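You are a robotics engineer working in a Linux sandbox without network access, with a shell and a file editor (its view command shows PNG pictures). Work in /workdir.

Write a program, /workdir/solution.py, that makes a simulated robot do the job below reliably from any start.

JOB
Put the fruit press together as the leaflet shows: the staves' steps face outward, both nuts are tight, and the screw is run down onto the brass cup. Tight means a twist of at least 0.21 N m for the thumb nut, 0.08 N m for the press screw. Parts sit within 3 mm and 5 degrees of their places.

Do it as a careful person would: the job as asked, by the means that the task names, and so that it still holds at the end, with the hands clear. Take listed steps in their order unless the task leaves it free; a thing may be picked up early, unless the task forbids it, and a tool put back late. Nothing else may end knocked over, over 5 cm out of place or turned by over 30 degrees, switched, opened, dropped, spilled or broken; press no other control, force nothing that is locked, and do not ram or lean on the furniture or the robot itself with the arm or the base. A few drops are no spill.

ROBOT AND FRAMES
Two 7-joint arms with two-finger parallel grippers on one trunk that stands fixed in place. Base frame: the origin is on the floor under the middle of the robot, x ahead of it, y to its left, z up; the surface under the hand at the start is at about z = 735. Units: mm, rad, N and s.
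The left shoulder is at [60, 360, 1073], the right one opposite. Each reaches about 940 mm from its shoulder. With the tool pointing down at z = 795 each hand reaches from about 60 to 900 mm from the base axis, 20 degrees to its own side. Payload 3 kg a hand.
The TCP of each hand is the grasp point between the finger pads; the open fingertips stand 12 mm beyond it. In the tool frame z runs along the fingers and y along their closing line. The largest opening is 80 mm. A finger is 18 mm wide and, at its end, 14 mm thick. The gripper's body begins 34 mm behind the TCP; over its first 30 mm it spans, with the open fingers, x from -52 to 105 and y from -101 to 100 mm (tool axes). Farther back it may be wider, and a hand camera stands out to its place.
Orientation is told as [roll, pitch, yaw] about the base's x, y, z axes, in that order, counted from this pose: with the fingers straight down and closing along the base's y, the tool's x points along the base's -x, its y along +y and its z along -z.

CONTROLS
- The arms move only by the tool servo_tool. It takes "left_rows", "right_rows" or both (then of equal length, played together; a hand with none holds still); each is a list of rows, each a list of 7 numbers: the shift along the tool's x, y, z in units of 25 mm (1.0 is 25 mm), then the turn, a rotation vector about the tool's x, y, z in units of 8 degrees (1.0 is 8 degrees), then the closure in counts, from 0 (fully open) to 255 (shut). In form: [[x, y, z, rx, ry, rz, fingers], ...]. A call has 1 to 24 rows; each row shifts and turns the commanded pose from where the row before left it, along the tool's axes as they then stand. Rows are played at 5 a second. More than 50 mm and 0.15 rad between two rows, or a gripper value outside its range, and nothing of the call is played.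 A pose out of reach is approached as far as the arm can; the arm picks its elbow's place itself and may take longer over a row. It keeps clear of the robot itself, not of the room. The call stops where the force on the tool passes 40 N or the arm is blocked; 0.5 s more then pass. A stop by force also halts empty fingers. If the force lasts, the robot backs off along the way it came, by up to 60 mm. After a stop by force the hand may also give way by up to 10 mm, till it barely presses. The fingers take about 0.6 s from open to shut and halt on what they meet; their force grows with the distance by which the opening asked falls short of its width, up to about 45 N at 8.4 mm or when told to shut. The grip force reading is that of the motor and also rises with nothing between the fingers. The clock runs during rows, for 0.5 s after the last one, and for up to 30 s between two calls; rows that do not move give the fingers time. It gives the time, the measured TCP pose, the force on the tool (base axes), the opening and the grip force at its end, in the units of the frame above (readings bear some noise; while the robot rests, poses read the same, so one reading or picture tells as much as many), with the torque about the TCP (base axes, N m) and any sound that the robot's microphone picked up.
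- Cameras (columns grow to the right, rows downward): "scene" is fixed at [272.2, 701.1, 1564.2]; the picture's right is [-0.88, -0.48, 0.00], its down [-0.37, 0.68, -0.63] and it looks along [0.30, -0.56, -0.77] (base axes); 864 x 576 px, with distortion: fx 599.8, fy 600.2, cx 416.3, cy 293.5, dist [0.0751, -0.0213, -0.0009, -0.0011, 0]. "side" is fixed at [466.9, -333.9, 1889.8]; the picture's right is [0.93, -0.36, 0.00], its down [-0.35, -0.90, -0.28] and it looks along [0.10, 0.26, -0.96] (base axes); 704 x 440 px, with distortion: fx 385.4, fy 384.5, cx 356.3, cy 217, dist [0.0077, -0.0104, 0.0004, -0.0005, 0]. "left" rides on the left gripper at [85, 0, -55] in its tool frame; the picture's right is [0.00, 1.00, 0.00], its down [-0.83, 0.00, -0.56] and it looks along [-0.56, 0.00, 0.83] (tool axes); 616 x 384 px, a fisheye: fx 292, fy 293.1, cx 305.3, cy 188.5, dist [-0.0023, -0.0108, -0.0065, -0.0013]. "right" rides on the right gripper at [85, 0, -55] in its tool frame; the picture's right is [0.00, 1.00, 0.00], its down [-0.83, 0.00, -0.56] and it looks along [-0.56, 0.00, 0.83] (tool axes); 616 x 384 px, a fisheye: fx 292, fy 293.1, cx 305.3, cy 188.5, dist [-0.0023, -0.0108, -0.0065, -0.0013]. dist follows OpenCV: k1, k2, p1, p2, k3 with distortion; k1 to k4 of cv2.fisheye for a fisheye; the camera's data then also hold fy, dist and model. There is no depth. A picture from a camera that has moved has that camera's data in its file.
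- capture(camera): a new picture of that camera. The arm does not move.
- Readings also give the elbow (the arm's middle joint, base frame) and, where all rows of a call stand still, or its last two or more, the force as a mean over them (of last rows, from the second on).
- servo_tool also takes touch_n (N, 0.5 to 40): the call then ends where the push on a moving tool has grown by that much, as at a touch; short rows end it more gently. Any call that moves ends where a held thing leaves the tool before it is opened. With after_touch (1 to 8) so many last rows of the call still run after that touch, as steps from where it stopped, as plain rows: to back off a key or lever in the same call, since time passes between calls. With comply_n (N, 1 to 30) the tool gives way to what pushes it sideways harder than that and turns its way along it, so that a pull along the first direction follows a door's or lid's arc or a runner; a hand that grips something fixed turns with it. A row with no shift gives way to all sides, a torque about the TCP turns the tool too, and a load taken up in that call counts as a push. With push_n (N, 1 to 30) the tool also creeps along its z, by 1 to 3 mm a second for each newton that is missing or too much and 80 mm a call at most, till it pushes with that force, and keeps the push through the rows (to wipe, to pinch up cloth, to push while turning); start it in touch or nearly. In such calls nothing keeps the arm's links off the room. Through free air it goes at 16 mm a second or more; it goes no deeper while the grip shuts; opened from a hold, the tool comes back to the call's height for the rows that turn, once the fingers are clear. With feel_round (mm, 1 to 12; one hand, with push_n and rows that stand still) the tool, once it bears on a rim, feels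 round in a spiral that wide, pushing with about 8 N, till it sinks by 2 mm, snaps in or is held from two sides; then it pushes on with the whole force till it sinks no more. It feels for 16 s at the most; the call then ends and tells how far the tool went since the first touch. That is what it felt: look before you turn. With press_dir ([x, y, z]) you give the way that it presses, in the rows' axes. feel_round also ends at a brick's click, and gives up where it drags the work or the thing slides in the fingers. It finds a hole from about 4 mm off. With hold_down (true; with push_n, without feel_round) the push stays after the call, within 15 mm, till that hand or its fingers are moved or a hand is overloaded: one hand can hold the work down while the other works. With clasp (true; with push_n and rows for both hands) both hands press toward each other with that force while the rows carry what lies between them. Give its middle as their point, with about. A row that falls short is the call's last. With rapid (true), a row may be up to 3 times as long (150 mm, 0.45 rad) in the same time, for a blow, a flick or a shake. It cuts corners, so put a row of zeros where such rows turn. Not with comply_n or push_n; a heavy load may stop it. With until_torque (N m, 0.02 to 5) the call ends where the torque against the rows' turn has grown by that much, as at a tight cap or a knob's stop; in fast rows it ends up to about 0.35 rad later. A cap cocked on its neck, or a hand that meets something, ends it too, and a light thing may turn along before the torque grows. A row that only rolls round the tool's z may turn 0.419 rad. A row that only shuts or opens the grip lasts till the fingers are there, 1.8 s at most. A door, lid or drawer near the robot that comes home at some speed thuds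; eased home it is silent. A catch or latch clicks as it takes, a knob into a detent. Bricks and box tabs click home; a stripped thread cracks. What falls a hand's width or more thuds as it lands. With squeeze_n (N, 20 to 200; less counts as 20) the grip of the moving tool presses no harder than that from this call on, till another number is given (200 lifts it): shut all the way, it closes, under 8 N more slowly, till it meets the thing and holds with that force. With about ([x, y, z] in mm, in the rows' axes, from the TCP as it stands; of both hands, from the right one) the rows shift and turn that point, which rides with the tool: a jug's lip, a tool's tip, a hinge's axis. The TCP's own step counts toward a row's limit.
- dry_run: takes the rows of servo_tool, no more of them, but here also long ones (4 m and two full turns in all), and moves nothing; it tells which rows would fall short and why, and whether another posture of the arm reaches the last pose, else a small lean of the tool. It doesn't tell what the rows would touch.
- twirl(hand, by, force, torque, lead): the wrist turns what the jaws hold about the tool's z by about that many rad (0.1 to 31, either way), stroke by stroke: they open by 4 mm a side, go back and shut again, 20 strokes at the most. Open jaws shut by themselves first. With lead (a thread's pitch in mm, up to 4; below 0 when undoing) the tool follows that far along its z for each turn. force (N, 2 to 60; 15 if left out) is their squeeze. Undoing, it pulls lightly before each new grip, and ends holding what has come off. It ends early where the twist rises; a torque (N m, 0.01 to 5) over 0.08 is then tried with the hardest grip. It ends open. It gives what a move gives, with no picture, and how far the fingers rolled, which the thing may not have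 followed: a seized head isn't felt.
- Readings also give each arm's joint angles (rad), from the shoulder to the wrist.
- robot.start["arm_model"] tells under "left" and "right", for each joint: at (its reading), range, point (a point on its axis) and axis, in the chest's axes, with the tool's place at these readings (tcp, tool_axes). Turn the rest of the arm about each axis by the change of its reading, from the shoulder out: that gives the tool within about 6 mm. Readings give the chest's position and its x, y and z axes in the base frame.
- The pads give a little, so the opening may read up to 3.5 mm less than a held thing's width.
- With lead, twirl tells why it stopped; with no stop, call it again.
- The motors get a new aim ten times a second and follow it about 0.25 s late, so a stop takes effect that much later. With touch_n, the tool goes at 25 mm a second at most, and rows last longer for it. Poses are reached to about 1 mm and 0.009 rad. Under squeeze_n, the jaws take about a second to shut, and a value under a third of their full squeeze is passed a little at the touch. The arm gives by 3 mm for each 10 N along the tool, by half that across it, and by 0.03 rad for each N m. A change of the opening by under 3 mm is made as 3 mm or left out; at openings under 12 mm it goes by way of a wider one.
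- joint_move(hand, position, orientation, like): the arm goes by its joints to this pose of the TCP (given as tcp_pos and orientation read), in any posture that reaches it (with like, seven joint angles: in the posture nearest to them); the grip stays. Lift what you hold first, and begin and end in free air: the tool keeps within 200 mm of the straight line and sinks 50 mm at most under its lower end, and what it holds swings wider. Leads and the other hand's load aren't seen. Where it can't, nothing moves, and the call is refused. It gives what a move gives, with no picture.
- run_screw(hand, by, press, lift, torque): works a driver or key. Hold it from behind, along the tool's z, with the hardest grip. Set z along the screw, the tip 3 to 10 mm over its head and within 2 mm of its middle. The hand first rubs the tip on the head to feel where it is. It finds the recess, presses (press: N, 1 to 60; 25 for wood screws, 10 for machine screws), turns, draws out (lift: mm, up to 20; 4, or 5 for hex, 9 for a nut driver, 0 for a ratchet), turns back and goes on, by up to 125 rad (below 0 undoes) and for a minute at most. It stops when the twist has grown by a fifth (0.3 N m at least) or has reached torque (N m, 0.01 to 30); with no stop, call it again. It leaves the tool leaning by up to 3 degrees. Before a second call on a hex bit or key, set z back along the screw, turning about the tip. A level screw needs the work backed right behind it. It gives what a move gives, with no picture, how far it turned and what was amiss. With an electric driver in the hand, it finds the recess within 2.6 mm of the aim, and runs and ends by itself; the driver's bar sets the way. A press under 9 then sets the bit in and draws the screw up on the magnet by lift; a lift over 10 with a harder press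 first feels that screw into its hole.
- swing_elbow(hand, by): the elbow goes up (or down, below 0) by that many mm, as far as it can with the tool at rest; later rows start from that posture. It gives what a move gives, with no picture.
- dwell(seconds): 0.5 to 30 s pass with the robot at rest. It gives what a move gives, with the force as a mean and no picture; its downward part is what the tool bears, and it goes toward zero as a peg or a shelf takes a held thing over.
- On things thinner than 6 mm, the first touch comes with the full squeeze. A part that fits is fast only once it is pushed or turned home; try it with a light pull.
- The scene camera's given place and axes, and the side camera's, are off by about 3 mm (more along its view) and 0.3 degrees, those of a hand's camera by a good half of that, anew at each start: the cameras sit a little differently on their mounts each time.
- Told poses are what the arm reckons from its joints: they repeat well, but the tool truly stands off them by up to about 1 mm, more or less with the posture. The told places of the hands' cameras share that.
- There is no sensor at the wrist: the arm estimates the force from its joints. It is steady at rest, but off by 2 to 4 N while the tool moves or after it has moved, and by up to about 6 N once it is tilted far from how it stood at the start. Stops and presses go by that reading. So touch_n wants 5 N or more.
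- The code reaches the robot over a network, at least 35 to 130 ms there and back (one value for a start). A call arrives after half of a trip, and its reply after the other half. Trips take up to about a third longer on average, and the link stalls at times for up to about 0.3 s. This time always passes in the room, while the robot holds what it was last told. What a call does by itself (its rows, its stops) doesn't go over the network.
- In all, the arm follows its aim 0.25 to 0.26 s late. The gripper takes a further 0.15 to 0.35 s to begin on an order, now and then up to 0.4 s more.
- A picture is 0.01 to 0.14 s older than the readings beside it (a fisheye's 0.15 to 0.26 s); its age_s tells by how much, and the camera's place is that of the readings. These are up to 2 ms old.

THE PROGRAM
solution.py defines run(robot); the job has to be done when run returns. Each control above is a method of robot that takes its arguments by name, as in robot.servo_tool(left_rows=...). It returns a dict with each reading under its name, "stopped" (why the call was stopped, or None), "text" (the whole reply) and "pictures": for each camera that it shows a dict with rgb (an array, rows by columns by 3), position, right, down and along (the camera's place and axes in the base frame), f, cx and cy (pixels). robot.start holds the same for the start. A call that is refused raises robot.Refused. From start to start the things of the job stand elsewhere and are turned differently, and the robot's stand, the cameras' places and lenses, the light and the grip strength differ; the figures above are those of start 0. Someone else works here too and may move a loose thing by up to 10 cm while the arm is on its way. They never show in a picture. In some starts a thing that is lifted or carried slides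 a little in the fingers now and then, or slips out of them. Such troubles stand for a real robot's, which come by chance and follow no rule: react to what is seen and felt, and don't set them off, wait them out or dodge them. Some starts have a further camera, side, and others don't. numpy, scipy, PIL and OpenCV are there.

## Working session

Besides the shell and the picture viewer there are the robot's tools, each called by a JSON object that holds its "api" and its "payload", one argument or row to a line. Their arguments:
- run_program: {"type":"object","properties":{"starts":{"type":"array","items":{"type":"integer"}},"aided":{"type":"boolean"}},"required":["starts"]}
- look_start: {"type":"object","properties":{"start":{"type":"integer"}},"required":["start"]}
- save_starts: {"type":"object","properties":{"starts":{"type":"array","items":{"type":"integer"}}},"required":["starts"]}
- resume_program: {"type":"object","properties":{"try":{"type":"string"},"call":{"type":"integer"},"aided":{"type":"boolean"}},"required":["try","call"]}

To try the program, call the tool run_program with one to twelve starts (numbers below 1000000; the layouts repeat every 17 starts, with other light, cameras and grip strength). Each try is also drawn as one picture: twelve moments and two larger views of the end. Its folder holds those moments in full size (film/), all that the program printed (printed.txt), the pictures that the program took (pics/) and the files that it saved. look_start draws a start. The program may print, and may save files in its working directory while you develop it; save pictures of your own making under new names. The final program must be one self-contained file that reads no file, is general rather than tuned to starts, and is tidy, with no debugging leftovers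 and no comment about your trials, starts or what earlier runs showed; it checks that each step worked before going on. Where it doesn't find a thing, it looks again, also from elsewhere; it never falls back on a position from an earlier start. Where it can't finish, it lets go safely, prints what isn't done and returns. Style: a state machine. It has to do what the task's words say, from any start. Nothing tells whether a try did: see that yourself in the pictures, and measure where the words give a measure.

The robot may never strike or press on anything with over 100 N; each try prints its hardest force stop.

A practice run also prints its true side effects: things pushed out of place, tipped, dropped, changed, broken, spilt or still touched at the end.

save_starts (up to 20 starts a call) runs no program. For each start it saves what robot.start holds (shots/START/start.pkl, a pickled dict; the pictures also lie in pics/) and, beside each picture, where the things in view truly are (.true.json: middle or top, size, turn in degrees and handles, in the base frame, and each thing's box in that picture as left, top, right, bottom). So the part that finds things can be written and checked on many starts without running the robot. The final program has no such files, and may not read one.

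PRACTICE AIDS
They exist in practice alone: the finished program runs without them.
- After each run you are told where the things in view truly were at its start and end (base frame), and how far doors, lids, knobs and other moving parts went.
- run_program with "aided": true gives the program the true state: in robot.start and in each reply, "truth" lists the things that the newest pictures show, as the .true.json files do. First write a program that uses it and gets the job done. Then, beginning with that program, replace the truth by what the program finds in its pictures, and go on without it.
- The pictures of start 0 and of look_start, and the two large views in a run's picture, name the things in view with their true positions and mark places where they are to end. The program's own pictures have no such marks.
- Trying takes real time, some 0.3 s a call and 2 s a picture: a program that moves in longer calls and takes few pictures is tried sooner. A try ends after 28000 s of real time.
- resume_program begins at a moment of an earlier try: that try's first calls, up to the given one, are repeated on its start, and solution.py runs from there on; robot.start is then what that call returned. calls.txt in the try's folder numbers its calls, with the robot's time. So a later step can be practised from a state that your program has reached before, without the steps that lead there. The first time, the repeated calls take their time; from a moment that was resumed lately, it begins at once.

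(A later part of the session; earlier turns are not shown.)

```bash
cd /workdir; sed -n 1,340p src/7_machine.py
```

```text
# ---------------------------------------------------------------- the state machine

class State(Enum):
    SURVEY = auto()         # look the table over
    CALIBRATE = auto()      # fit each hand's camera on the base
    CHOOSE = auto()         # plan the next move
    REACH = auto()          # go above the part and measure it
    GRASP = auto()
    CARRY = auto()
    ALIGN = auto()          # measure the part in the fingers and the place that takes it
    OFFER = auto()          # hold out a part that had fallen over to the other hand
    TAKE_OVER = auto()
    LAY_DOWN = auto()       # in the open, a fallen part that can't be handed over as it is held
    INSERT = auto()
    TIGHTEN = auto()        # a nut
    DRIVE = auto()          # the screw
    RELEASE = auto()        # let go and check
    RECOVER = auto()        # after a step that did not work
    SEARCH = auto()         # for a thing that is not where it was
    EXAMINE = auto()        # a fallen part, from close by
    INSPECT = auto()        # the finished press
    SET_DOWN = auto()       # what is still held when the job can't be finished
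    GIVE_UP = auto()
    DONE = auto()


LAST_RESORTS = {State.INSPECT: State.DONE, State.SET_DOWN: State.GIVE_UP, State.GIVE_UP: State.DONE}
INVENTORY = {"base": 1, "leaflet": 1, "rack": 1, "screw": 1, "beam": 1, "wide hoop": 1,
             "narrow hoop": 1, "plate": 1, "cup": 1, "nut": 2}
HOLDERS = {"stave": "rack", "screw": "block"}
LOOKOUTS = [(660, 140, 1110, 10), (440, 140, 1130, 15),     # x, sideways, z and tilt
            (440, -140, 1130, 15), (660, -140, 1110, 10)]
SEEN = 0.25             # the least match that counts as seeing a thing
SURE = 0.45             # a match that needs no wider search
CLOSE = 0.35
STANDOFF = 160.0        # from where a hand goes straight in to take a part from the other one
NUT_PITCH = 1.25
SCREW_PITCH = 4.0
TIGHT = 0.3             # N m, aimed at for the nuts and the screw
NUT_TWIST = 0.25        # N m, the least that will do where the fingers slide on a nut's ribs


class Assembly:
    def __init__(self, robot):
        self.robot = robot
        readings = dict(robot.start)
        self.arms = [Arm(robot, side, readings) for side in ("left", "right")]
        self.things = []        # all that stands on the table
        self.fitted = []        # the parts that are in their places
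        self.started = None     # a nut or the screw that sits on its thread
        self.overview = []
        self.table = None       # its bounds
        self.plan = None
        self.onward = None      # the other hand's plan, while the two hands meet
        self.lost = None
        self.scans = 0
        self.searches = 0       # for the thing that is lost
        self.setbacks = 0       # since the last part was fitted
        self.failures = Counter()

    def run(self, state=State.SURVEY):
        while state is not State.DONE:
            try:
                state = getattr(self, state.name.lower())()
            except (Setback, self.robot.Refused) as trouble:
                print(f"{state.name}: {trouble}")
                self.setbacks += 1
                retry = State.RECOVER if self.plan else State.SURVEY
                state = LAST_RESORTS.get(state, retry if self.setbacks < 12 else State.SET_DOWN)

    # What is known

    def named(self, name):
        return [thing for thing in self.things if thing.name == name]

    def room(self):
        return Room(self.things)

    def around(self, thing, reach):
        """The bounds of the table within that reach of the thing."""
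        middle = apply(thing.pose, thing.shape.middle)[:2, None].clip(*self.table.T[..., None])
        return (middle + (-reach, reach)).clip(*self.table.T[..., None])

    def open_steps(self):
        """The leaflet's steps that are still to do, each with its free seats."""
        steps = []
        for step in STEPS:
            taken = [part.pose for part in self.fitted if part.name == step.name]
            seats = [seat for seat in step.seats if not any(
                apart(self.named(step.host)[0].pose @ seat, pose) < 15 for pose in taken)]
            if seats:
                steps.append(replace(step, seats=seats))
        return steps

    def penalty(self, arm, grip):
        busy = self.plan.arm if self.plan else self.arms[0]
        return 3 * self.failures[arm, grip.kind or grip] + 1.5 * (arm is not busy)

    def blame(self, plan):
        self.failures[plan.arm, plan.grip.kind or plan.grip] += 1

    def locate(self, thing, views, spread, sigma=None, guesses=None):
        """Measure a thing from each guess at its pose, and keep the best if it is seen there.

        Returns the match.
        """
        before = thing.pose
        others = [other for other in self.things if other is not thing]
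        rated = []
        for thing.pose in guesses or [before]:
            rated.append((measure(thing, views, spread, others, sigma), thing.pose))
        match, pose = max(rated, key=lambda entry: entry[0])
        thing.pose = pose if match >= SEEN else before
        for part in self.fitted if thing.name == "base" else []:
            part.pose = thing.pose @ inv(before) @ part.pose
        return match

    def locate_standing(self, thing, views, reach):
        """Measure a thing that stands within that reach of where it is thought to be."""
        if thing.strayed:
            return self.locate(thing, views, (3, 3, 3, 3, 3, 3), (1.5, 1.5, 1.5, 1, 1, 1))
        turns = {"stave": (0, 180), "nut": (0, 10, -10)}.get(thing.name, [0])
        reach = min(reach, 3) if thing.name == "stave" else reach
        return self.locate(thing, views, (reach, reach, 0, 0, 0, 6 if thing.shape.period else 0),
                           guesses=[thing.pose @ frame(yaw=turn) for turn in turns])

    def find(self, chart, name, count):
        shape = FULL_RACK if name == "rack" else SHAPES[name]
        turns = np.arange(-60, 61, 2) if name == "leaflet" else None
        for thing in chart.find(name, self.things, count, shape, turns):
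            thing.shape = SHAPES[name]
            self.things.append(thing)
            if name == "rack":
                self.things += [Thing("stave", SHAPES["stave"], thing.pose @ slot) for slot in SLOTS]
            if name == "screw":
                self.things.append(Thing("block", SHAPES["block"], thing.pose))

    def make_way(self, arm=None):
        for other in self.arms:
            if other is not arm:
                other.park(self.room())

    def lose(self, thing):
        self.lost, self.searches = thing, 0
        return Setback(f"the {thing.name} is not where it was")

    # Getting ready

    def scan(self):
        """Views of the whole table; each further round is taken from other places."""
        stage = self.scans % 3
        self.scans += 1
        back, aside = 35 * stage, 15 * stage * (-1) ** stage
        views = []
        for x, y, z, tilt in LOOKOUTS:
            move_together(self.arms, [hand_frame(x - back, y + 290 * arm.sign, z, aside, tilt)
                                      for arm in self.arms])
            views += [arm.look() for arm in self.arms]
        return views

    def survey(self):
        self.overview += self.scan()
        for arm in self.arms:
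            calibrate(arm.mount, [view for view in self.overview if view.mount is arm.mount])
        chart = Chart(self.overview)
        self.table = chart.table()
        for name, count in INVENTORY.items():
            if len(self.named(name)) < count:
                self.find(chart, name, count - len(self.named(name)))
        missing = [name for name, count in INVENTORY.items() if len(self.named(name)) < count]
        if not missing:
            return State.CALIBRATE
        print("Not seen:", ", ".join(missing))
        return State.SURVEY if self.scans < 3 else State.GIVE_UP

    def calibrate(self):
        base, = self.named("base")
        for arm in reversed(self.arms):
            self.make_way(arm)
            views = [view for view in self.overview if view.mount is arm.mount]
            toward = frame(*base.pose[:2, 3], TABLE, arm.easy_yaw(base.pose) + 45 * arm.sign)
            for turn, opening in ((-75 * arm.sign, 50), (75 * arm.sign, 28)):
                arm.opening = opening
                lookout = toward @ frame(-90, yaw=turn) @ hand_frame(-60, 0, 253)
                arm.travel(arm.above(lookout, self.room()), self.room())
                views.append(arm.look())
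            calibrate(arm.mount, views, base)
        for thing in self.things[1:]:
            self.locate_standing(thing, self.overview, 8 if thing.name == "block" else 3)
        return State.CHOOSE

    # Fitting a part

    def choose(self):
        steps = self.open_steps()
        if not steps:
            return State.INSPECT
        step = steps[0]
        host, = self.named(step.host)
        parts = [part for part in self.named(step.name) if part not in self.fitted]
        if self.started:
            parts = [self.started]
            seat = min(step.seats, key=lambda seat: apart(host.pose @ seat, self.started.pose))
            step = replace(step, seats=[seat], grips=[grip for grip in step.grips if grip.upright])
        fallen = [part for part in parts if lean(part.pose) > 25]
        standing = [part for part in parts if part not in fallen]
        in_the_way = any(apart(part.pose, host.pose) < 100 for part in fallen)
        plan = self.plan_rescue(fallen, 10 if standing and not in_the_way else math.inf)
        if standing and not plan:
            plan = make_plan(step, standing, host, self.things, self.arms, self.penalty)
        if not plan:
            print(f"No hand can bring the {step.name} to its place")
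            return State.GIVE_UP
        self.plan = plan
        return State.REACH

    def reach(self):
        plan, arm, part = self.plan, self.plan.arm, self.plan.part
        self.make_way(arm)
        arm.opening = plan.step.opening
        pick = part.pose @ plan.grip.approach
        arm.travel(arm.above(shifted(pick, 45 * UP), self.room()), self.room())
        if self.locate_standing(part, [arm.look()], 6) < SEEN:
            raise self.lose(part)
        if differ(pick, part.pose @ plan.grip.approach, 5, 20):
            raise Setback(f"the {part.name} stands otherwise than planned")
        if self.setbacks < 4 and not arm.can_carry(pick, plan.target @ plan.grip.approach):
            arm.park(self.room())
            raise Setback(f"the {arm.side} arm would fall short with the {part.name}")
        return State.GRASP

    def grasp(self):
        plan, arm, part = self.plan, self.plan.arm, self.plan.part
        pick = part.pose @ plan.grip.approach
        left = arm.lower(pick, touch=8)
        if self.locate_standing(part, [arm.look()], 3) < SEEN:
            raise self.lose(part)
        if left > 4 or differ(pick, part.pose @ plan.grip.approach, 4, 20):
            raise Setback(f"the fingers did not get round the {part.name}")
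        arm.grip(0)
        if abs(arm.opening - plan.step.width) > 4:
            raise Setback(f"the fingers did not close on the {part.name}")
        self.things.remove(part)
        plan.take_up()
        if plan.passing:
            self.draw_out()
            plan.seat = part.pose = self.held_pose()
        return self.screwing() if part is self.started else State.CARRY

    def turn_back(self):
        self.plan = self.plan.reversed(self.room(), self.table)

    def seated_pose(self):
        """The tool's pose once the part that it holds is in its seat."""
        return self.plan.target @ self.plan.grip.pose @ inv(self.plan.arm.load.pose)

    def held_pose(self):
        return self.plan.arm.pose @ self.plan.arm.load.pose @ inv(self.plan.grip.pose)

    def carry(self):
        arm = self.plan.arm
        arm.move(shifted(arm.pose, 24 * UP), step=8)
        arm.check_load()
        over = shifted(self.seated_pose(), (self.plan.step.depth + 8) * UP)
        arm.travel(arm.above(over, self.room()), self.room())
        if self.plan.host is TABLETOP and self.plan.part.strayed:
            return State.OFFER if self.plan.passing else State.LAY_DOWN
        return State.ALIGN

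    def align(self):
        """Two views, so that the part in the fingers is seen against two backgrounds."""
        plan, arm, load = self.plan, self.plan.arm, self.plan.arm.load
        views, before = [arm.look()], load.pose
        arm.move(arm.pose @ frame(8, 8))
        arm.check_load()
        views.append(arm.look())
        spread, sigma = (3, 0.5, 3, 1, 3, 1), (1.5, 0.3, 1, 0.6, 1.5, 0.6)
        match = self.locate(load, views, spread, sigma)
        if match < SURE:
            near = load.pose
            slides = itertools.product((0, -6, 6), (0, -6, 6), (0, -6, 6, -12, 12))
            slid = self.locate(load, views, spread, sigma,
                               [before @ frame(x, 0, z, pitch=turn) for x, z, turn in slides])
            match, load.pose = (slid, load.pose) if slid > match + 0.1 else (match, near)
        if plan.putting_back:
            return State.INSERT
        if match < SEEN:
            raise Setback(f"the {load.name} is not seen in the fingers")
        if self.locate(plan.host, views, (2, 2, 1, 0, 0, 1), (0.8, 0.8, 0.5, 0, 0, 0.5)) < SEEN:
            raise self.lose(plan.host)
        if norm(untwist(inv(before) @ load.pose)) > 5:
            fingers = finger_points(plan.step.width + 4)
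            if arm.cost(self.seated_pose(), fingers, self.room()) == math.inf:
                self.turn_back()
            raise Setback(f"the {load.name} has slid in the fingers")
        return State.INSERT

    def insert(self):
        plan, arm, step = self.plan, self.plan.arm, self.plan.step
        goal, depth = shifted(self.seated_pose(), step.thread * UP), step.depth - step.thread
        if arm.lower(shifted(goal, (depth + 4) * UP), touch=10) < 3:
            if 2 < arm.lower(goal, touch=6, beyond=4) < depth + 4:
                arm.press([arm.pose] * 2, 8, feel_round=3)
                arm.check_load()
        if arm.pose[2, 3] - goal[2, 3] > 2 and (plan.host is not TABLETOP or plan.tries < 2):
            raise Setback(f"the {step.name} did not go in")
        if step.thread:
            self.started = plan.part
        return self.screwing() if step.thread and plan.grip.upright else State.RELEASE

    def let_go(self):
        plan, arm = self.plan, self.plan.arm
        if arm.load:
            plan.part.pose, arm.load = self.held_pose(), None
            self.things.append(plan.part)
        arm.grip(plan.step.opening)
        top = arm.above(shifted(arm.pose, 45 * UP), self.room())
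        start = shifted(arm.pose, 16 * UP)
        arm.play(straight(arm.pose, start, 8) + straight(start, top) + [top] * 2)

    def release(self):
        plan, part = self.plan, self.plan.part
        self.let_go()
        if plan.host is TABLETOP:
            part.pose = plan.seat
            return State.CHOOSE
        target = shifted(plan.target, plan.step.thread * UP if self.started else 0)
        pose = frame(*part.pose[:2, 3], target[2, 3], heading(part.pose))
        turns = {"nut": (0, 10, -10), "screw": range(-40, 41, 8)}.get(part.name, [0])
        if self.locate(part, [plan.arm.look()], (3, 3, 3, 2, 2, 5), (1, 1, 1, 1, 1, 2),
                       [pose @ frame(yaw=turn) for turn in turns]) < SEEN:
            raise self.lose(part)
        off = untwist(inv(target) @ part.pose)
        keyed = part.shape.period and not plan.step.thread
        if apart(target, part.pose) > 3 or abs(off[2]) > 3 or keyed and abs(off[5]) > 4:
            self.started = part if plan.step.thread else None
            raise Setback(f"the {part.name} does not sit in its place")
        if not self.started:
            self.fitted.append(part)
            self.setbacks = 0
```

```bash
cd /workdir; sed -n 341,660p src/7_machine.py
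```

```text
        return State.CHOOSE

    # A part that has fallen over

    def plan_onward(self, plan):
        """How the other hand would take the plan's part and fit it, or None.

        The pose of that plan's part is told in the tool frame of the hand that gives it.
        """
        taker, = (arm for arm in self.arms if arm is not plan.arm)
        step = self.open_steps()[0]
        part = replace(plan.part, pose=frame(*taker.rest[:3, 3], taker.easy_yaw(taker.rest)))
        hand = Thing("hand", hand_shape(plan.step.width), part.pose @ plan.grip.pose)
        things = [thing for thing in self.things if thing is not plan.part] + [hand]
        onward = make_plan(step, [part], *self.named(step.host), things, [taker], self.penalty)
        part.pose = inv(hand.pose) @ part.pose
        return onward

    def plan_rescue(self, parts, limit):
        """The easiest way, under that cost, to pick up one of the parts for the other hand.

        Failing that, one that at least puts it down in a better place.
        """
        best = None
        for part in parts:
            for pairs in rescues(part, self.arms, self.things, self.penalty):
                for cost, plan in pairs[:30]:
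                    cost += 30 if cost < limit and not self.plan_onward(plan) else 0
                    if cost < limit:
                        limit, best = cost, plan
        return best

    def draw_out(self):
        """Pull the part out from under the base's tray, if it lies partly there."""
        arm, (base,) = self.plan.arm, self.named("base")
        points = apply(inv(base.pose) @ arm.pose, surface(arm.load.solids(), 8))
        under = 122 - norm(points[points[:, 2] < 30, :2], axis=1).min(initial=122)
        if under > 0:
            outward = (arm.pose - base.pose)[:3, 3] * (1, 1, 0)
            arm.move(shifted(arm.pose, 2 * UP + 1.2 * under * outward / norm(outward)), 5, touch_n=8)

    def offer(self):
        giver, onward = self.plan.arm, self.plan_onward(self.plan)
        if not onward:
            self.turn_back()
            raise Setback(f"the other hand can't take the {giver.load.name}")
        self.make_way()
        self.onward, taker, part = onward, onward.arm, onward.part
        in_hand = giver.load.pose @ part.pose
        giver.swing(meeting(giver, in_hand @ onward.grip.pose))
        part.pose = giver.pose @ in_hand
        taker.grip(onward.step.opening)
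        taker.swing(part.pose @ onward.grip.pose @ frame(z=-STANDOFF))
        return State.TAKE_OVER

    def take_over(self):
        plan, onward = self.plan, self.onward
        giver, taker, part = plan.arm, onward.arm, onward.part
        expected, views = part.pose, []
        for short in (frame(-10, 12, -75), frame(z=-45)):
            if taker.move(expected @ onward.grip.pose @ short, 20):
                raise Setback(f"the {taker.side} arm was stopped on its way")
            views.append(taker.look())
        giver.check_load()
        fingers = [Thing("fingers", finger_shape(giver.opening), giver.pose)]
        identify(part, lookalikes(part), views, fingers, (7, 7, 7, 7, 7, 7))
        if identify(part, lookalikes(part), views, fingers, (4, 4, 4, 3, 3, 3)) < SEEN:
            raise Setback(f"the {part.name} is not seen in the other hand")
        if differ(expected @ onward.grip.pose, part.pose @ onward.grip.pose, 10, 20):
            pick = plan.seat @ plan.grip.pose
            plan.grip = replace(plan.grip, pose=inv(part.pose) @ giver.pose)
            plan.seat = plan.part.pose = pick @ inv(plan.grip.pose)
            plan.take_up()
            raise Setback(f"the {part.name} is held otherwise than thought")
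        if taker.move(part.pose @ onward.grip.pose, 5, touch_n=8):
            raise Setback(f"the fingers did not get round the {part.name}")
        taker.grip(0)
        if abs(taker.opening - onward.step.width) > 4:
            taker.grip(onward.step.opening)
            raise Setback(f"the fingers did not close on the {part.name}")
        self.plan, giver.load = onward, None
        onward.take_up()
        part.pose = frame(*plan.part.pose[:2, 3], TABLE, heading(onward.target))
        giver.grip(plan.step.opening)
        self.withdraw()
        return State.CARRY

    def withdraw(self):
        """End a meeting of the hands; the empty one leaves first."""
        for arm in sorted(self.arms, key=lambda arm: bool(arm.load)) if self.onward else []:
            if not arm.load:
                arm.move(arm.pose @ frame(z=-STANDOFF), 16)
            arm.swing(arm.rest)
        self.onward = None

    def lay_down(self):
        self.plan.arm.lower(self.seated_pose(), touch=6, beyond=25)
        self.let_go()
        self.lose(self.plan.part)
        return State.EXAMINE

    # Threads

    def screwing(self):
        return State.TIGHTEN if self.plan.part.name == "nut" else State.DRIVE

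    def wring(self, free, enough):
        """Turn on in small steps till the twist, less that of the free wrist, is enough.

        Returns the twist that two readings bear out, or a single one that is twice as much.
        """
        twists = [0.0, 0.0]
        while len(twists) < 26 and self.plan.arm.wound > -150 and twists[-2] < enough:
            twist_now = self.plan.arm.feel_twist(1.6) - free
            twists = sorted(twists + [twist_now] * (2 if twist_now > 0.6 else 1))
        return twists[-2]

    def tight(self, twist_reached):
        print(f"The {self.plan.part.name} is tight: {twist_reached:.2f} N m")
        self.started = None
        return State.RELEASE

    def tighten(self):
        arm = self.plan.arm
        for _ in range(6):
            if not arm.call("twirl", hand=arm.side, by=31, lead=NUT_PITCH, torque=TIGHT):
                continue
            arm.opening = self.plan.step.opening
            if arm.wound < -90:
                arm.play(arm.rolls(-90, 20))
            free = np.mean([arm.feel_twist(1.6) for _ in range(5)][1:])
            arm.grip(0)
            reached = self.wring(free, 1.5 * TIGHT)
            if reached > NUT_TWIST:
                return self.tight(reached)
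        raise Setback("the nut does not come tight")

    def drive(self):
        """Half a turn at a time; the fingers go back over the top of the bar."""
        plan, arm = self.plan, self.plan.arm
        hold = hand_frame(*arm.pose[:3, 3], heading(arm.pose @ FINGERS_DOWN))
        bottom = self.seated_pose()[2, 3]
        free = [arm.feel_twist(5)]
        for _ in range(18):
            while arm.wound > -80:
                near = hold[2, 3] - bottom < 4.5
                stopped = arm.press(arm.rolls(min(arm.wound + 90, 96 if near else 200),
                                              4 if near else 15), 4, until_torque=0.25)
                reached = self.wring(np.median(free), TIGHT) if stopped else 0
                if reached >= TIGHT:
                    return self.tight(reached)
            free.append(arm.reading("ft_torque")[2])
            turned = (heading(hold @ inv(arm.pose)) + 20) % 360 - 20
            hold = shifted(hold @ frame(yaw=turned - 180), -SCREW_PITCH * turned / 360 * UP)
            arm.grip(plan.step.width + 10)
            arm.play([shifted(arm.pose, 24 * UP)] * 2)
            arm.play(arm.rolls(-180, 20))
            arm.lower(hold, touch=8)
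            arm.grip(0)
            if abs(arm.opening - plan.step.width) > 4:
                break
        raise Setback("the screw does not come down onto the cup")

    # When something has gone wrong

    def recover(self):
        plan, arm = self.plan, self.plan.arm
        plan.tries += 1
        if arm.load and arm.opening < 3 and not self.started:
            plan.part.pose, arm.load = self.held_pose(), None
            self.lose(plan.part)
        if self.onward:
            self.blame(self.onward)
            self.withdraw()
        if arm.load and not self.started:
            if self.lost:
                return State.SEARCH
            if plan.tries > (1 if plan.passing else 3) and not plan.putting_back:
                self.blame(plan)
                self.turn_back()
            return State.CARRY
        self.blame(plan)
        self.let_go()
        return State.SEARCH if self.lost else State.CHOOSE

    def look_round(self, arm, centre):
        """A view from where the hand is, and three of the table about that pose."""
        views = [arm.look()]
        self.make_way(arm)
        if not arm.load:
            arm.opening = 80
        if arm.splayed:
            arm.park(self.room())
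        toward = frame(*centre[:2, 3], TABLE, arm.easy_yaw(centre) + 45 * arm.sign)
        for turn in (0, 60, -60):
            lookout = toward @ frame(-60, yaw=turn) @ hand_frame(-40, 0, 280, 0, 10)
            arm.travel(arm.above(lookout, self.room()), self.room())
            views.append(arm.look())
        return views

    def homes(self, name):
        """The free places that would hold a thing of that name upright."""
        poses = [host.pose @ seat for step in self.open_steps()[:1] if step.name == name
                 for host in self.named(step.host) for seat in step.seats]
        if name == "stave":
            poses += [self.named("rack")[0].pose @ slot for slot in SLOTS]
            poses += [pose @ frame(yaw=180) for pose in poses]
        if name == "screw":
            poses += [self.named("block")[0].pose @ frame(yaw=yaw) for yaw in range(0, 180, 12)]
        return [pose for pose in poses if all(apart(pose, t.pose) > 9 for t in self.named(name))]

    def spot(self, thing, views, region):
        """Find the thing in one of its homes or in the region; returns whether it was found."""
        before = thing.pose
        guesses = [] if thing.strayed else [before]
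        guesses += [pose for pose in self.homes(thing.name) if apart(pose, before) < 120]
        spread = (3, 3, 0, 0, 0, 6 if thing.shape.period else 0)
        if guesses and self.locate(thing, views, spread, guesses=guesses) > 0.35:
            thing.strayed = False
            return True
        riders = self.fitted if thing.name == "base" else [
            t for t in self.things if HOLDERS.get(t.name) == thing.name
            and t not in self.fitted and apart(t.pose, before) < 100]
        others = [t for t in self.things if t is not thing and t not in riders]
        upright = [found.pose for found in Chart(views, region).find(thing.name, others)]
        if any(step.name == thing.name for step in STEPS) and thing not in self.fitted:
            thing.strayed = True
            if Hunt(thing, views, region, others).run(upright) > SEEN:
                return True
        elif upright:
            turn = wrap(heading(upright[0]) - heading(before), thing.shape.period or 360)
            thing.pose = frame(*upright[0][:3, 3], heading(before) + turn)
            for rider in riders:
                rider.pose = thing.pose @ inv(before) @ rider.pose
            return True
        thing.pose = before
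        return False

    def search(self):
        """Round the place where the thing was, and then over the whole table."""
        thing = self.lost
        if thing in self.things:
            self.things.remove(thing)
        self.searches += 1
        if self.searches > 3:
            print(f"The {thing.name} is not seen")
            return State.SET_DOWN
        if self.searches == 1:
            views, region = self.look_round(self.plan.arm, thing.pose), self.around(thing, 220)
        else:
            self.make_way()
            views, region = self.scan(), self.table
        for holder in self.named(HOLDERS.get(thing.name)):
            if apart(holder.pose, thing.pose) < 120 and self.locate_standing(holder, views, 3) < SURE:
                self.spot(holder, views, region)
        if not self.spot(thing, views, region):
            return State.SEARCH
        self.things.append(thing)
        return State.EXAMINE if thing.strayed else self.found()

    def examine(self):
        """Close views from three sides bear the find out and tell which way up it lies."""
        part, room = self.lost, self.room()
        middle = frame(*apply(part.pose, part.shape.middle) + 60 * UP)
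        rounds = {arm: [arm.above(middle @ hand_frame(yaw=arm.easy_yaw(middle) + turn), room)
                        for turn in (-105, 0, 105)] for arm in self.arms}
        arm = min(self.arms, key=lambda arm: max(map(arm.strain, rounds[arm])))
        self.make_way(arm)
        arm.opening, views = 80, []
        for lookout in rounds[arm]:
            arm.travel(lookout, room)
            views.append(arm.look())
        others = [thing for thing in self.things if thing is not part]
        if Hunt(part, views, self.around(part, 90), others).run([part.pose]) < CLOSE:
            return State.SEARCH
        part.level_off()
        return self.found()

    def found(self):
        print(f"Found the {self.lost.name} again")
        self.lost = None
        return State.CARRY if self.plan.arm.load else State.CHOOSE

    # The end

    def inspect(self):
        """Look the parts over once more, but for the staves, which the hoops now hold and hide."""
        base, = self.named("base")
        arm = self.plan.arm
        views = self.look_round(arm, base.pose)
        self.make_way()
        self.locate_standing(base, views, 3)
        amiss = []
        for part in self.fitted[len(POCKETS):]:
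            before = part.pose
            match = self.locate(part, views, (3, 3, 3, 0, 0, 0))
            if match >= SEEN and norm((part.pose - before)[:3, 3]) > 3:
                amiss.append(part.name)
        print("Out of place: " + ", ".join(amiss) if amiss else "The press is put together")
        return State.DONE

    def set_down(self):
        self.withdraw()
        if self.plan and self.plan.arm.load and not self.started:
            self.turn_back()
            self.carry()
            self.plan.arm.lower(self.seated_pose(), touch=6, beyond=25)
        return State.GIVE_UP

    def give_up(self):
        fitted = Counter(part.name for part in self.fitted)
        print("Not done:", ", ".join(step.name for step in STEPS if fitted[step.name] < len(step.seats)))
        if self.plan:
            self.let_go()
        self.make_way()
        return State.DONE


def run(robot):
    Assembly(robot).run()
```

```bash
cd /workdir; cat src/1_geometry.py src/2_shapes.py
```

```text
"""Put the fruit press together.

The hand cameras survey the table and are calibrated on the press base. A state
machine then fetches the parts in the leaflet's order, measures each one before
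the grasp and again in the fingers, sets it in its place by touch and checks
it. Last it tightens the nuts and runs the screw down onto the cup.

Lengths are in mm, angles in degrees, poses are 4 x 4 matrices.
"""
import itertools
import math
from collections import Counter
from dataclasses import dataclass, field, replace
from enum import Enum, auto

import cv2
import numpy as np
from scipy.optimize import linear_sum_assignment
from scipy.spatial.transform import Rotation

TABLE = 735.0
UP = np.array([0.0, 0.0, 1.0])
FINGERS_DOWN = np.diag([-1.0, 1.0, -1.0, 1.0])
inv = np.linalg.inv
norm = np.linalg.norm


# ---------------------------------------------------------------- geometry

def frame(x=0.0, y=0.0, z=0.0, yaw=0.0, pitch=0.0, roll=0.0):
    pose = np.eye(4)
    pose[:3, :3] = Rotation.from_euler("ZYX", [yaw, pitch, roll], degrees=True).as_matrix()
    pose[:3, 3] = x, y, z
    return pose


def hand_frame(x=0.0, y=0.0, z=0.0, yaw=0.0, tilt=0.0):
    """Tool pose with the fingers down; a positive tilt lifts the camera."""
    return frame(x, y, z, yaw, tilt) @ FINGERS_DOWN


def twist(six):
    """Pose of a shift and a rotation vector."""
    pose = np.eye(4)
    pose[:3, :3] = cv2.Rodrigues(np.radians(np.asarray(six[3:], float)))[0]
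    pose[:3, 3] = six[:3]
    return pose


def untwist(pose):
    return np.r_[pose[:3, 3], np.degrees(Rotation.from_matrix(pose[:3, :3]).as_rotvec())]


def apply(pose, points):
    return points @ pose[:3, :3].T + pose[:3, 3]


def apply_all(poses, points):
    return points @ poses[:, :3, :3].swapaxes(1, 2) + poses[:, None, :3, 3]


def shifted(pose, by):
    pose = pose.copy()
    pose[:3, 3] += by
    return pose


def at_height(pose, z):
    return shifted(pose, (z - pose[2, 3]) * UP)


def heading(pose):
    """The turn about the vertical that is left once the lean is taken out."""
    return math.degrees(math.atan2(pose[1, 0] - pose[0, 1], pose[0, 0] + pose[1, 1]))


def lean(pose):
    """The angle between the pose's z and the vertical."""
    return math.degrees(math.acos(np.clip(pose[2, 2], -1, 1)))


def wrap(angle, period=360.0):
    return (angle + period / 2) % period - period / 2


def apart(a, b):
    """Level distance between two poses."""
    return norm(a[:2, 3] - b[:2, 3])


def differ(a, b, shift, turn):
    change = untwist(inv(a) @ b)
    return norm(change[:3]) > shift or norm(change[3:]) > turn


@dataclass
class Solid:
    """A box, or a rod along its own z that may have a bore."""
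    pose: np.ndarray
    half: np.ndarray
    colour: str = ""
    round: bool = False
    bore: float = 0.0
    sharp: bool = True      # whether its edges are used for measuring

    def moved(self, pose):
        return Solid(pose @ self.pose, self.half, self.colour, self.round, self.bore, self.sharp)

    def distance(self, points):
        """Signed distance of the points from the surface."""
        p = np.abs((points - self.pose[:3, 3]) @ self.pose[:3, :3])
        if self.round:
            r = np.hypot(p[..., 0], p[..., 1])
            a = b = np.maximum(r - self.half[0], self.bore - r if self.bore else -np.inf)
            b = np.minimum(b, 0)
        else:
            a, b = p[..., 0] - self.half[0], p[..., 1] - self.half[1]
        c = p[..., 2] - self.half[2]
        outside = np.sqrt(sum(np.maximum(v, 0) ** 2 for v in (a, b, c)))
        return outside + np.minimum(np.maximum(np.maximum(a, b), c), 0)

    def hides(self, points, eye, grow):
        """Whether the solid, grown by so much, lies between each point and the eye."""
        start = (points - self.pose[:3, 3]) @ self.pose[:3, :3]
        ray = (eye - points) @ self.pose[:3, :3]
        length = norm(ray, axis=1)
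        ray = ray / length[:, None] + 1e-9
        half = self.half + grow
        a, b = (-half - start) / ray, (half - start) / ray
        enter = np.maximum(np.minimum(a, b).max(axis=1), 0)
        leave = np.minimum(np.maximum(a, b).min(axis=1), length)
        if not self.round:
            return leave - enter > 0.3
        level = (ray[:, :2] ** 2).sum(axis=1)
        nearest = -(start[:, :2] * ray[:, :2]).sum(axis=1) / level
        miss = ((start[:, :2] + nearest[:, None] * ray[:, :2]) ** 2).sum(axis=1)

        def chord(radius):
            span = np.sqrt(np.maximum(max(radius, 0) ** 2 - miss, 0) / level)
            return np.maximum(np.minimum(leave, nearest + span)
                              - np.maximum(enter, nearest - span), 0)

        return chord(half[0]) - (chord(self.bore - grow) if self.bore else 0) > 0.3

    def edges(self, eye):
        """Samples of the rims, corners and outline, as seen from the eye."""
        x, y, z = self.half
        if self.round:
            rims = [circle(r, h) for r in (x, self.bore) if r for h in (-z, z)]
            ex, ey, _ = apply(inv(self.pose), eye)
            if math.hypot(ex, ey) > x:
                spread = math.acos(x / math.hypot(ex, ey))
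                for angle in math.atan2(ey, ex) + np.array([-spread, spread]):
                    foot = x * math.cos(angle), x * math.sin(angle)
                    rims.append(line((*foot, -z), (*foot, z)))
            return move_edges(self.pose, np.vstack(rims))
        corners = list(itertools.product((-x, x), (-y, y), (-z, z)))
        return move_edges(self.pose, np.vstack([
            line(a, b) for a, b in itertools.combinations(corners, 2)
            if np.count_nonzero(np.subtract(a, b)) == 1]))


def box(x, y, z, colour="", at=np.eye(4), sharp=True):
    """A box between the pairs of bounds; a single number stands for a centred size."""
    bounds = np.array([(-v / 2, v / 2) if np.isscalar(v) else v for v in (x, y, z)], float)
    return Solid(at @ frame(*bounds.mean(axis=1)), np.ptp(bounds, axis=1) / 2, colour, sharp=sharp)


def rod(radius, z, colour="", at=np.eye(4), bore=0.0, sharp=True):
    half = np.array([radius, radius, abs(z[1] - z[0]) / 2])
    return Solid(at @ frame(z=(z[0] + z[1]) / 2), half, colour, True, bore, sharp)


def surface(solids, pitch):
    """Points all over the solids, about so far apart."""
    points = []
    for solid in solids:
        axes = (np.linspace(-h, h, math.ceil(2 * h / pitch) + 1) for h in solid.half)
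        grid = np.stack(np.meshgrid(*axes), axis=-1).reshape(-1, 3)
        grid = grid[(np.abs(grid) > solid.half - 1e-6).any(axis=1)]
        if solid.round:
            radius = norm(grid[:, :2], axis=1, keepdims=True) + 1e-9
            grid[:, :2] *= np.clip(radius, solid.bore, solid.half[0]) / radius
        points.append(apply(solid.pose, grid))
    return np.vstack(points)


# An edge sample is a point, a direction and a sign: +1 where the picture is
# brighter on the edge's left, -1 on its right, 0 where that is not known.

def line(a, b, sign=0, pitch=2.5):
    a, b = np.array(a, float), np.array(b, float)
    length = norm(b - a)
    count = int(np.clip(length / pitch, 2, 24))
    trim = min(0.3, 1.8 / length)
    along = np.linspace(trim, 1 - trim, count)[:, None]
    return np.hstack([a + along * (b - a), np.tile([*(b - a) / length, sign], (count, 1))])


def outline(corners, sign=0, pitch=2.5):
    return np.vstack([line(a, b, sign, pitch) for a, b in zip(corners, corners[1:])])


def circle(radius, z, sign=0):
    angle = np.linspace(0, 2 * math.pi, int(np.clip(radius * 2.5, 16, 72)), endpoint=False)
    c, s, one = np.cos(angle), np.sin(angle), np.ones_like(angle)
    return np.stack([radius * c, radius * s, z * one, -s, c, 0 * one, sign * one], axis=1)


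def move_edges(pose, edges):
    return np.hstack([apply(pose, edges[:, :3]), edges[:, 3:6] @ pose[:3, :3].T, edges[:, 6:]])


@dataclass
class Shape:
    """Solids and further edges, about an origin under the middle."""
    solids: list
    marks: np.ndarray = field(default_factory=lambda: np.zeros((0, 7)))
    period: float = 360.0       # the turn that leaves it alike; 0 for a round thing
    alone: bool = False         # whether bare table is to be seen all round it

    @property
    def middle(self):
        corners = surface(self.solids, 100)
        return (corners.min(axis=0) + corners.max(axis=0)) / 2

    def moved(self, pose):
        return Shape([solid.moved(pose) for solid in self.solids], move_edges(pose, self.marks))


@dataclass(eq=False)
class Thing:
    """A shape at a pose: in the base frame, or in the tool's while it is held."""
    name: str
    shape: Shape
    pose: np.ndarray
    held: bool = False
    strayed: bool = False       # whether it has fallen, and so may lie any way up

    def solids(self):
        return [solid.moved(self.pose) for solid in self.shape.solids]

    def level_off(self):
        """Take it to stand squarely on the table if it nearly does."""
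        if self.name.endswith("hoop") and lean(self.pose) > 90:
            self.pose = self.pose @ frame(z=2 * self.shape.middle[2], roll=180)
        if lean(self.pose) < 6 and abs(self.pose[2, 3] - TABLE) < 4:
            self.pose, self.strayed = frame(*self.pose[:2, 3], TABLE, heading(self.pose)), False


# ---------------------------------------------------------------- the things

POST = 98.0             # from the base's axis, along its x; the spout points along its -y
RING = 56.0             # the pockets' distance from the axis
FLOOR = 63.0            # heights above the table: the basket's floor
SHOULDER = 172.0        # and the posts' shoulders
POCKETS = [frame(yaw=18 + 36 * k) @ frame(x=RING, z=45) for k in range(10)]
SLOTS = [frame(42 * i, 26 * j, 8) for i in range(-2, 3) for j in (-1, 1)]
LEVEL_X = frame(pitch=90)


def base_shape():
    solids = [rod(117.7, (45, 60.9), "red", bore=113.7, sharp=False),
              rod(116, (25, 45), "red", sharp=False),
              rod(70, (45, FLOOR), "red", sharp=False),
              box(36, (-138, -116), (38, 55), "red", sharp=False)]
    for x in (-POST, POST):
        solids += [rod(7.2, (45, SHOULDER), at=frame(x)), rod(3.9, (SHOULDER, 204), at=frame(x))]
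    mouth = outline([(7.3 * a, 13.3 * b, FLOOR - 45)
                     for a, b in ((-1, -1), (1, -1), (1, 1), (-1, 1), (-1, -1))], -1, 4)
    marks = [move_edges(pocket, mouth) for pocket in POCKETS]
    return Shape(solids, np.vstack([*marks, circle(117.7, 60.9), circle(113.7, 60.9)]))


def leaflet_shape():
    board = frame(pitch=30)
    drawings = [rod(radius, (-0.5, 0), "print", board @ frame(0, y, z) @ LEVEL_X, sharp=False)
                for y, z, radius in ((-125, 52, 31), (26, 50, 27), (151, 215, 20))]
    return Shape([box((0, 5), 420, (8, 307), at=board),
                  box((0, 165), 420, (0, 5), sharp=False),
                  box((50, 130), 280, (0, 85), sharp=False), *drawings])


def stave_shape():
    """The step faces +x; the tongue is chamfered on that side."""
    profile = [(-7, 82), (-7, 100), (-2, 100), (1, 94), (1, 82)]
    marks = [outline([(x, y, z) for x, z in profile]) for y in (-12.9, 12.9)]
    marks += [line((x, -13, z), (x, 13, z)) for x, z in profile[1:]]
    return Shape([box(13.8, 25.8, (0, 82), "wood"),
                  box((-7, 1), 25.8, (82, 94), "wood", sharp=False),
                  box((-7, -2), 25.8, (94, 100), "wood", sharp=False)], np.vstack(marks))


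def hoop_shape(radius, colour):
    lugs = [box((radius, radius + 16), 9.8, (0, 16.3), colour, frame(yaw=a)) for a in (0, 180)]
    return Shape([rod(radius, (0, 16.3), colour, bore=radius - 2.4), *lugs], period=180, alone=True)


def beam_shape():
    holes = [move_edges(frame(x), circle(4.7, 18, -1)) for x in (-POST, POST)]
    return Shape([box(227.4, 29.7, (0, 18), "red"), rod(13.45, (18, 26.1), "brass", bore=7.9)],
                 np.vstack(holes), period=180, alone=True)


def nut_shape():
    """A head with twelve ribs on a narrow collar."""
    angle = np.radians(np.arange(0, 360, 5))
    rim = (14.8 + 0.55 * np.cos(12 * angle))[:, None] * np.c_[np.cos(angle), np.sin(angle)]
    along = np.roll(rim, -1, axis=0) - np.roll(rim, 1, axis=0)
    along /= norm(along, axis=1)[:, None]
    rims = [np.c_[rim, np.full(len(rim), z), along, np.zeros((len(rim), 2))] for z in (5, 16.9)]
    return Shape([rod(14.5, (5, 16.9), "dark", sharp=False), rod(8, (0, 5), sharp=False)],
                 np.vstack([*rims, circle(4.6, 16.9, -1), circle(4.6, 0)]), period=30, alone=True)


def screw_shape():
    bar = frame(z=109) @ LEVEL_X
    return Shape([rod(5.6, (0, 99.3), "steel"), rod(11.7, (99.3, 117.8), "steel"),
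                  rod(4.2, (-27, 27), at=bar), rod(7.5, (27, 44), "dark", bar),
                  rod(7.5, (-44, -27), "dark", bar)], period=180)


SHAPES = {
    "base": base_shape(),
    "leaflet": leaflet_shape(),
    "rack": Shape([box(208, 103, (0, 25), "brown")], period=180),
    "block": Shape([box(85, 85, (0, 50), "wood")], period=90),
    "stave": stave_shape(),
    "wide hoop": hoop_shape(68.3, "dark"),
    "narrow hoop": hoop_shape(62.2, "steel"),
    "plate": Shape([rod(46.3, (0, 10.5), "wood"), rod(13.9, (10.5, 70), "wood")], period=0,
                   alone=True),
    "cup": Shape([rod(17.8, (0, 17), "brass")], circle(14.4, 0), period=0, alone=True),
    "beam": beam_shape(),
    "nut": nut_shape(),
    "screw": screw_shape(),
}
FULL_RACK = Shape(SHAPES["rack"].solids + [box(13.8, 25.8, (17, 82), "wood", slot) for slot in SLOTS]
                  + [box(13.8, 25.8, (82, 100), "wood", slot, sharp=False) for slot in SLOTS],
                  period=180)


def finger_shape(opening):
    """The fingers in the tool frame, with the edges of their dark pads."""
    solids, marks = [], []
    for side in (1, -1):
        inner, front, back = (side * (opening / 2 + d) for d in (0, 9.35, 8.0))
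        solids += [box(18, sorted((inner, inner + side * 14)), (-6, 9.5), sharp=False),
                   box(20, sorted((back, inner + side * 25)), (-36, -4), sharp=False)]
        marks += [outline([(8.84, inner + side, 9.3), (8.84, front, 9.3), (8.84, front, -6)],
                          side, 1.3),
                  outline([(8.84, back, -6), (-7.9, back, -6), (-7.9, inner + side, -6)],
                          side, 1.3)]
    return Shape(solids, np.vstack(marks))
```

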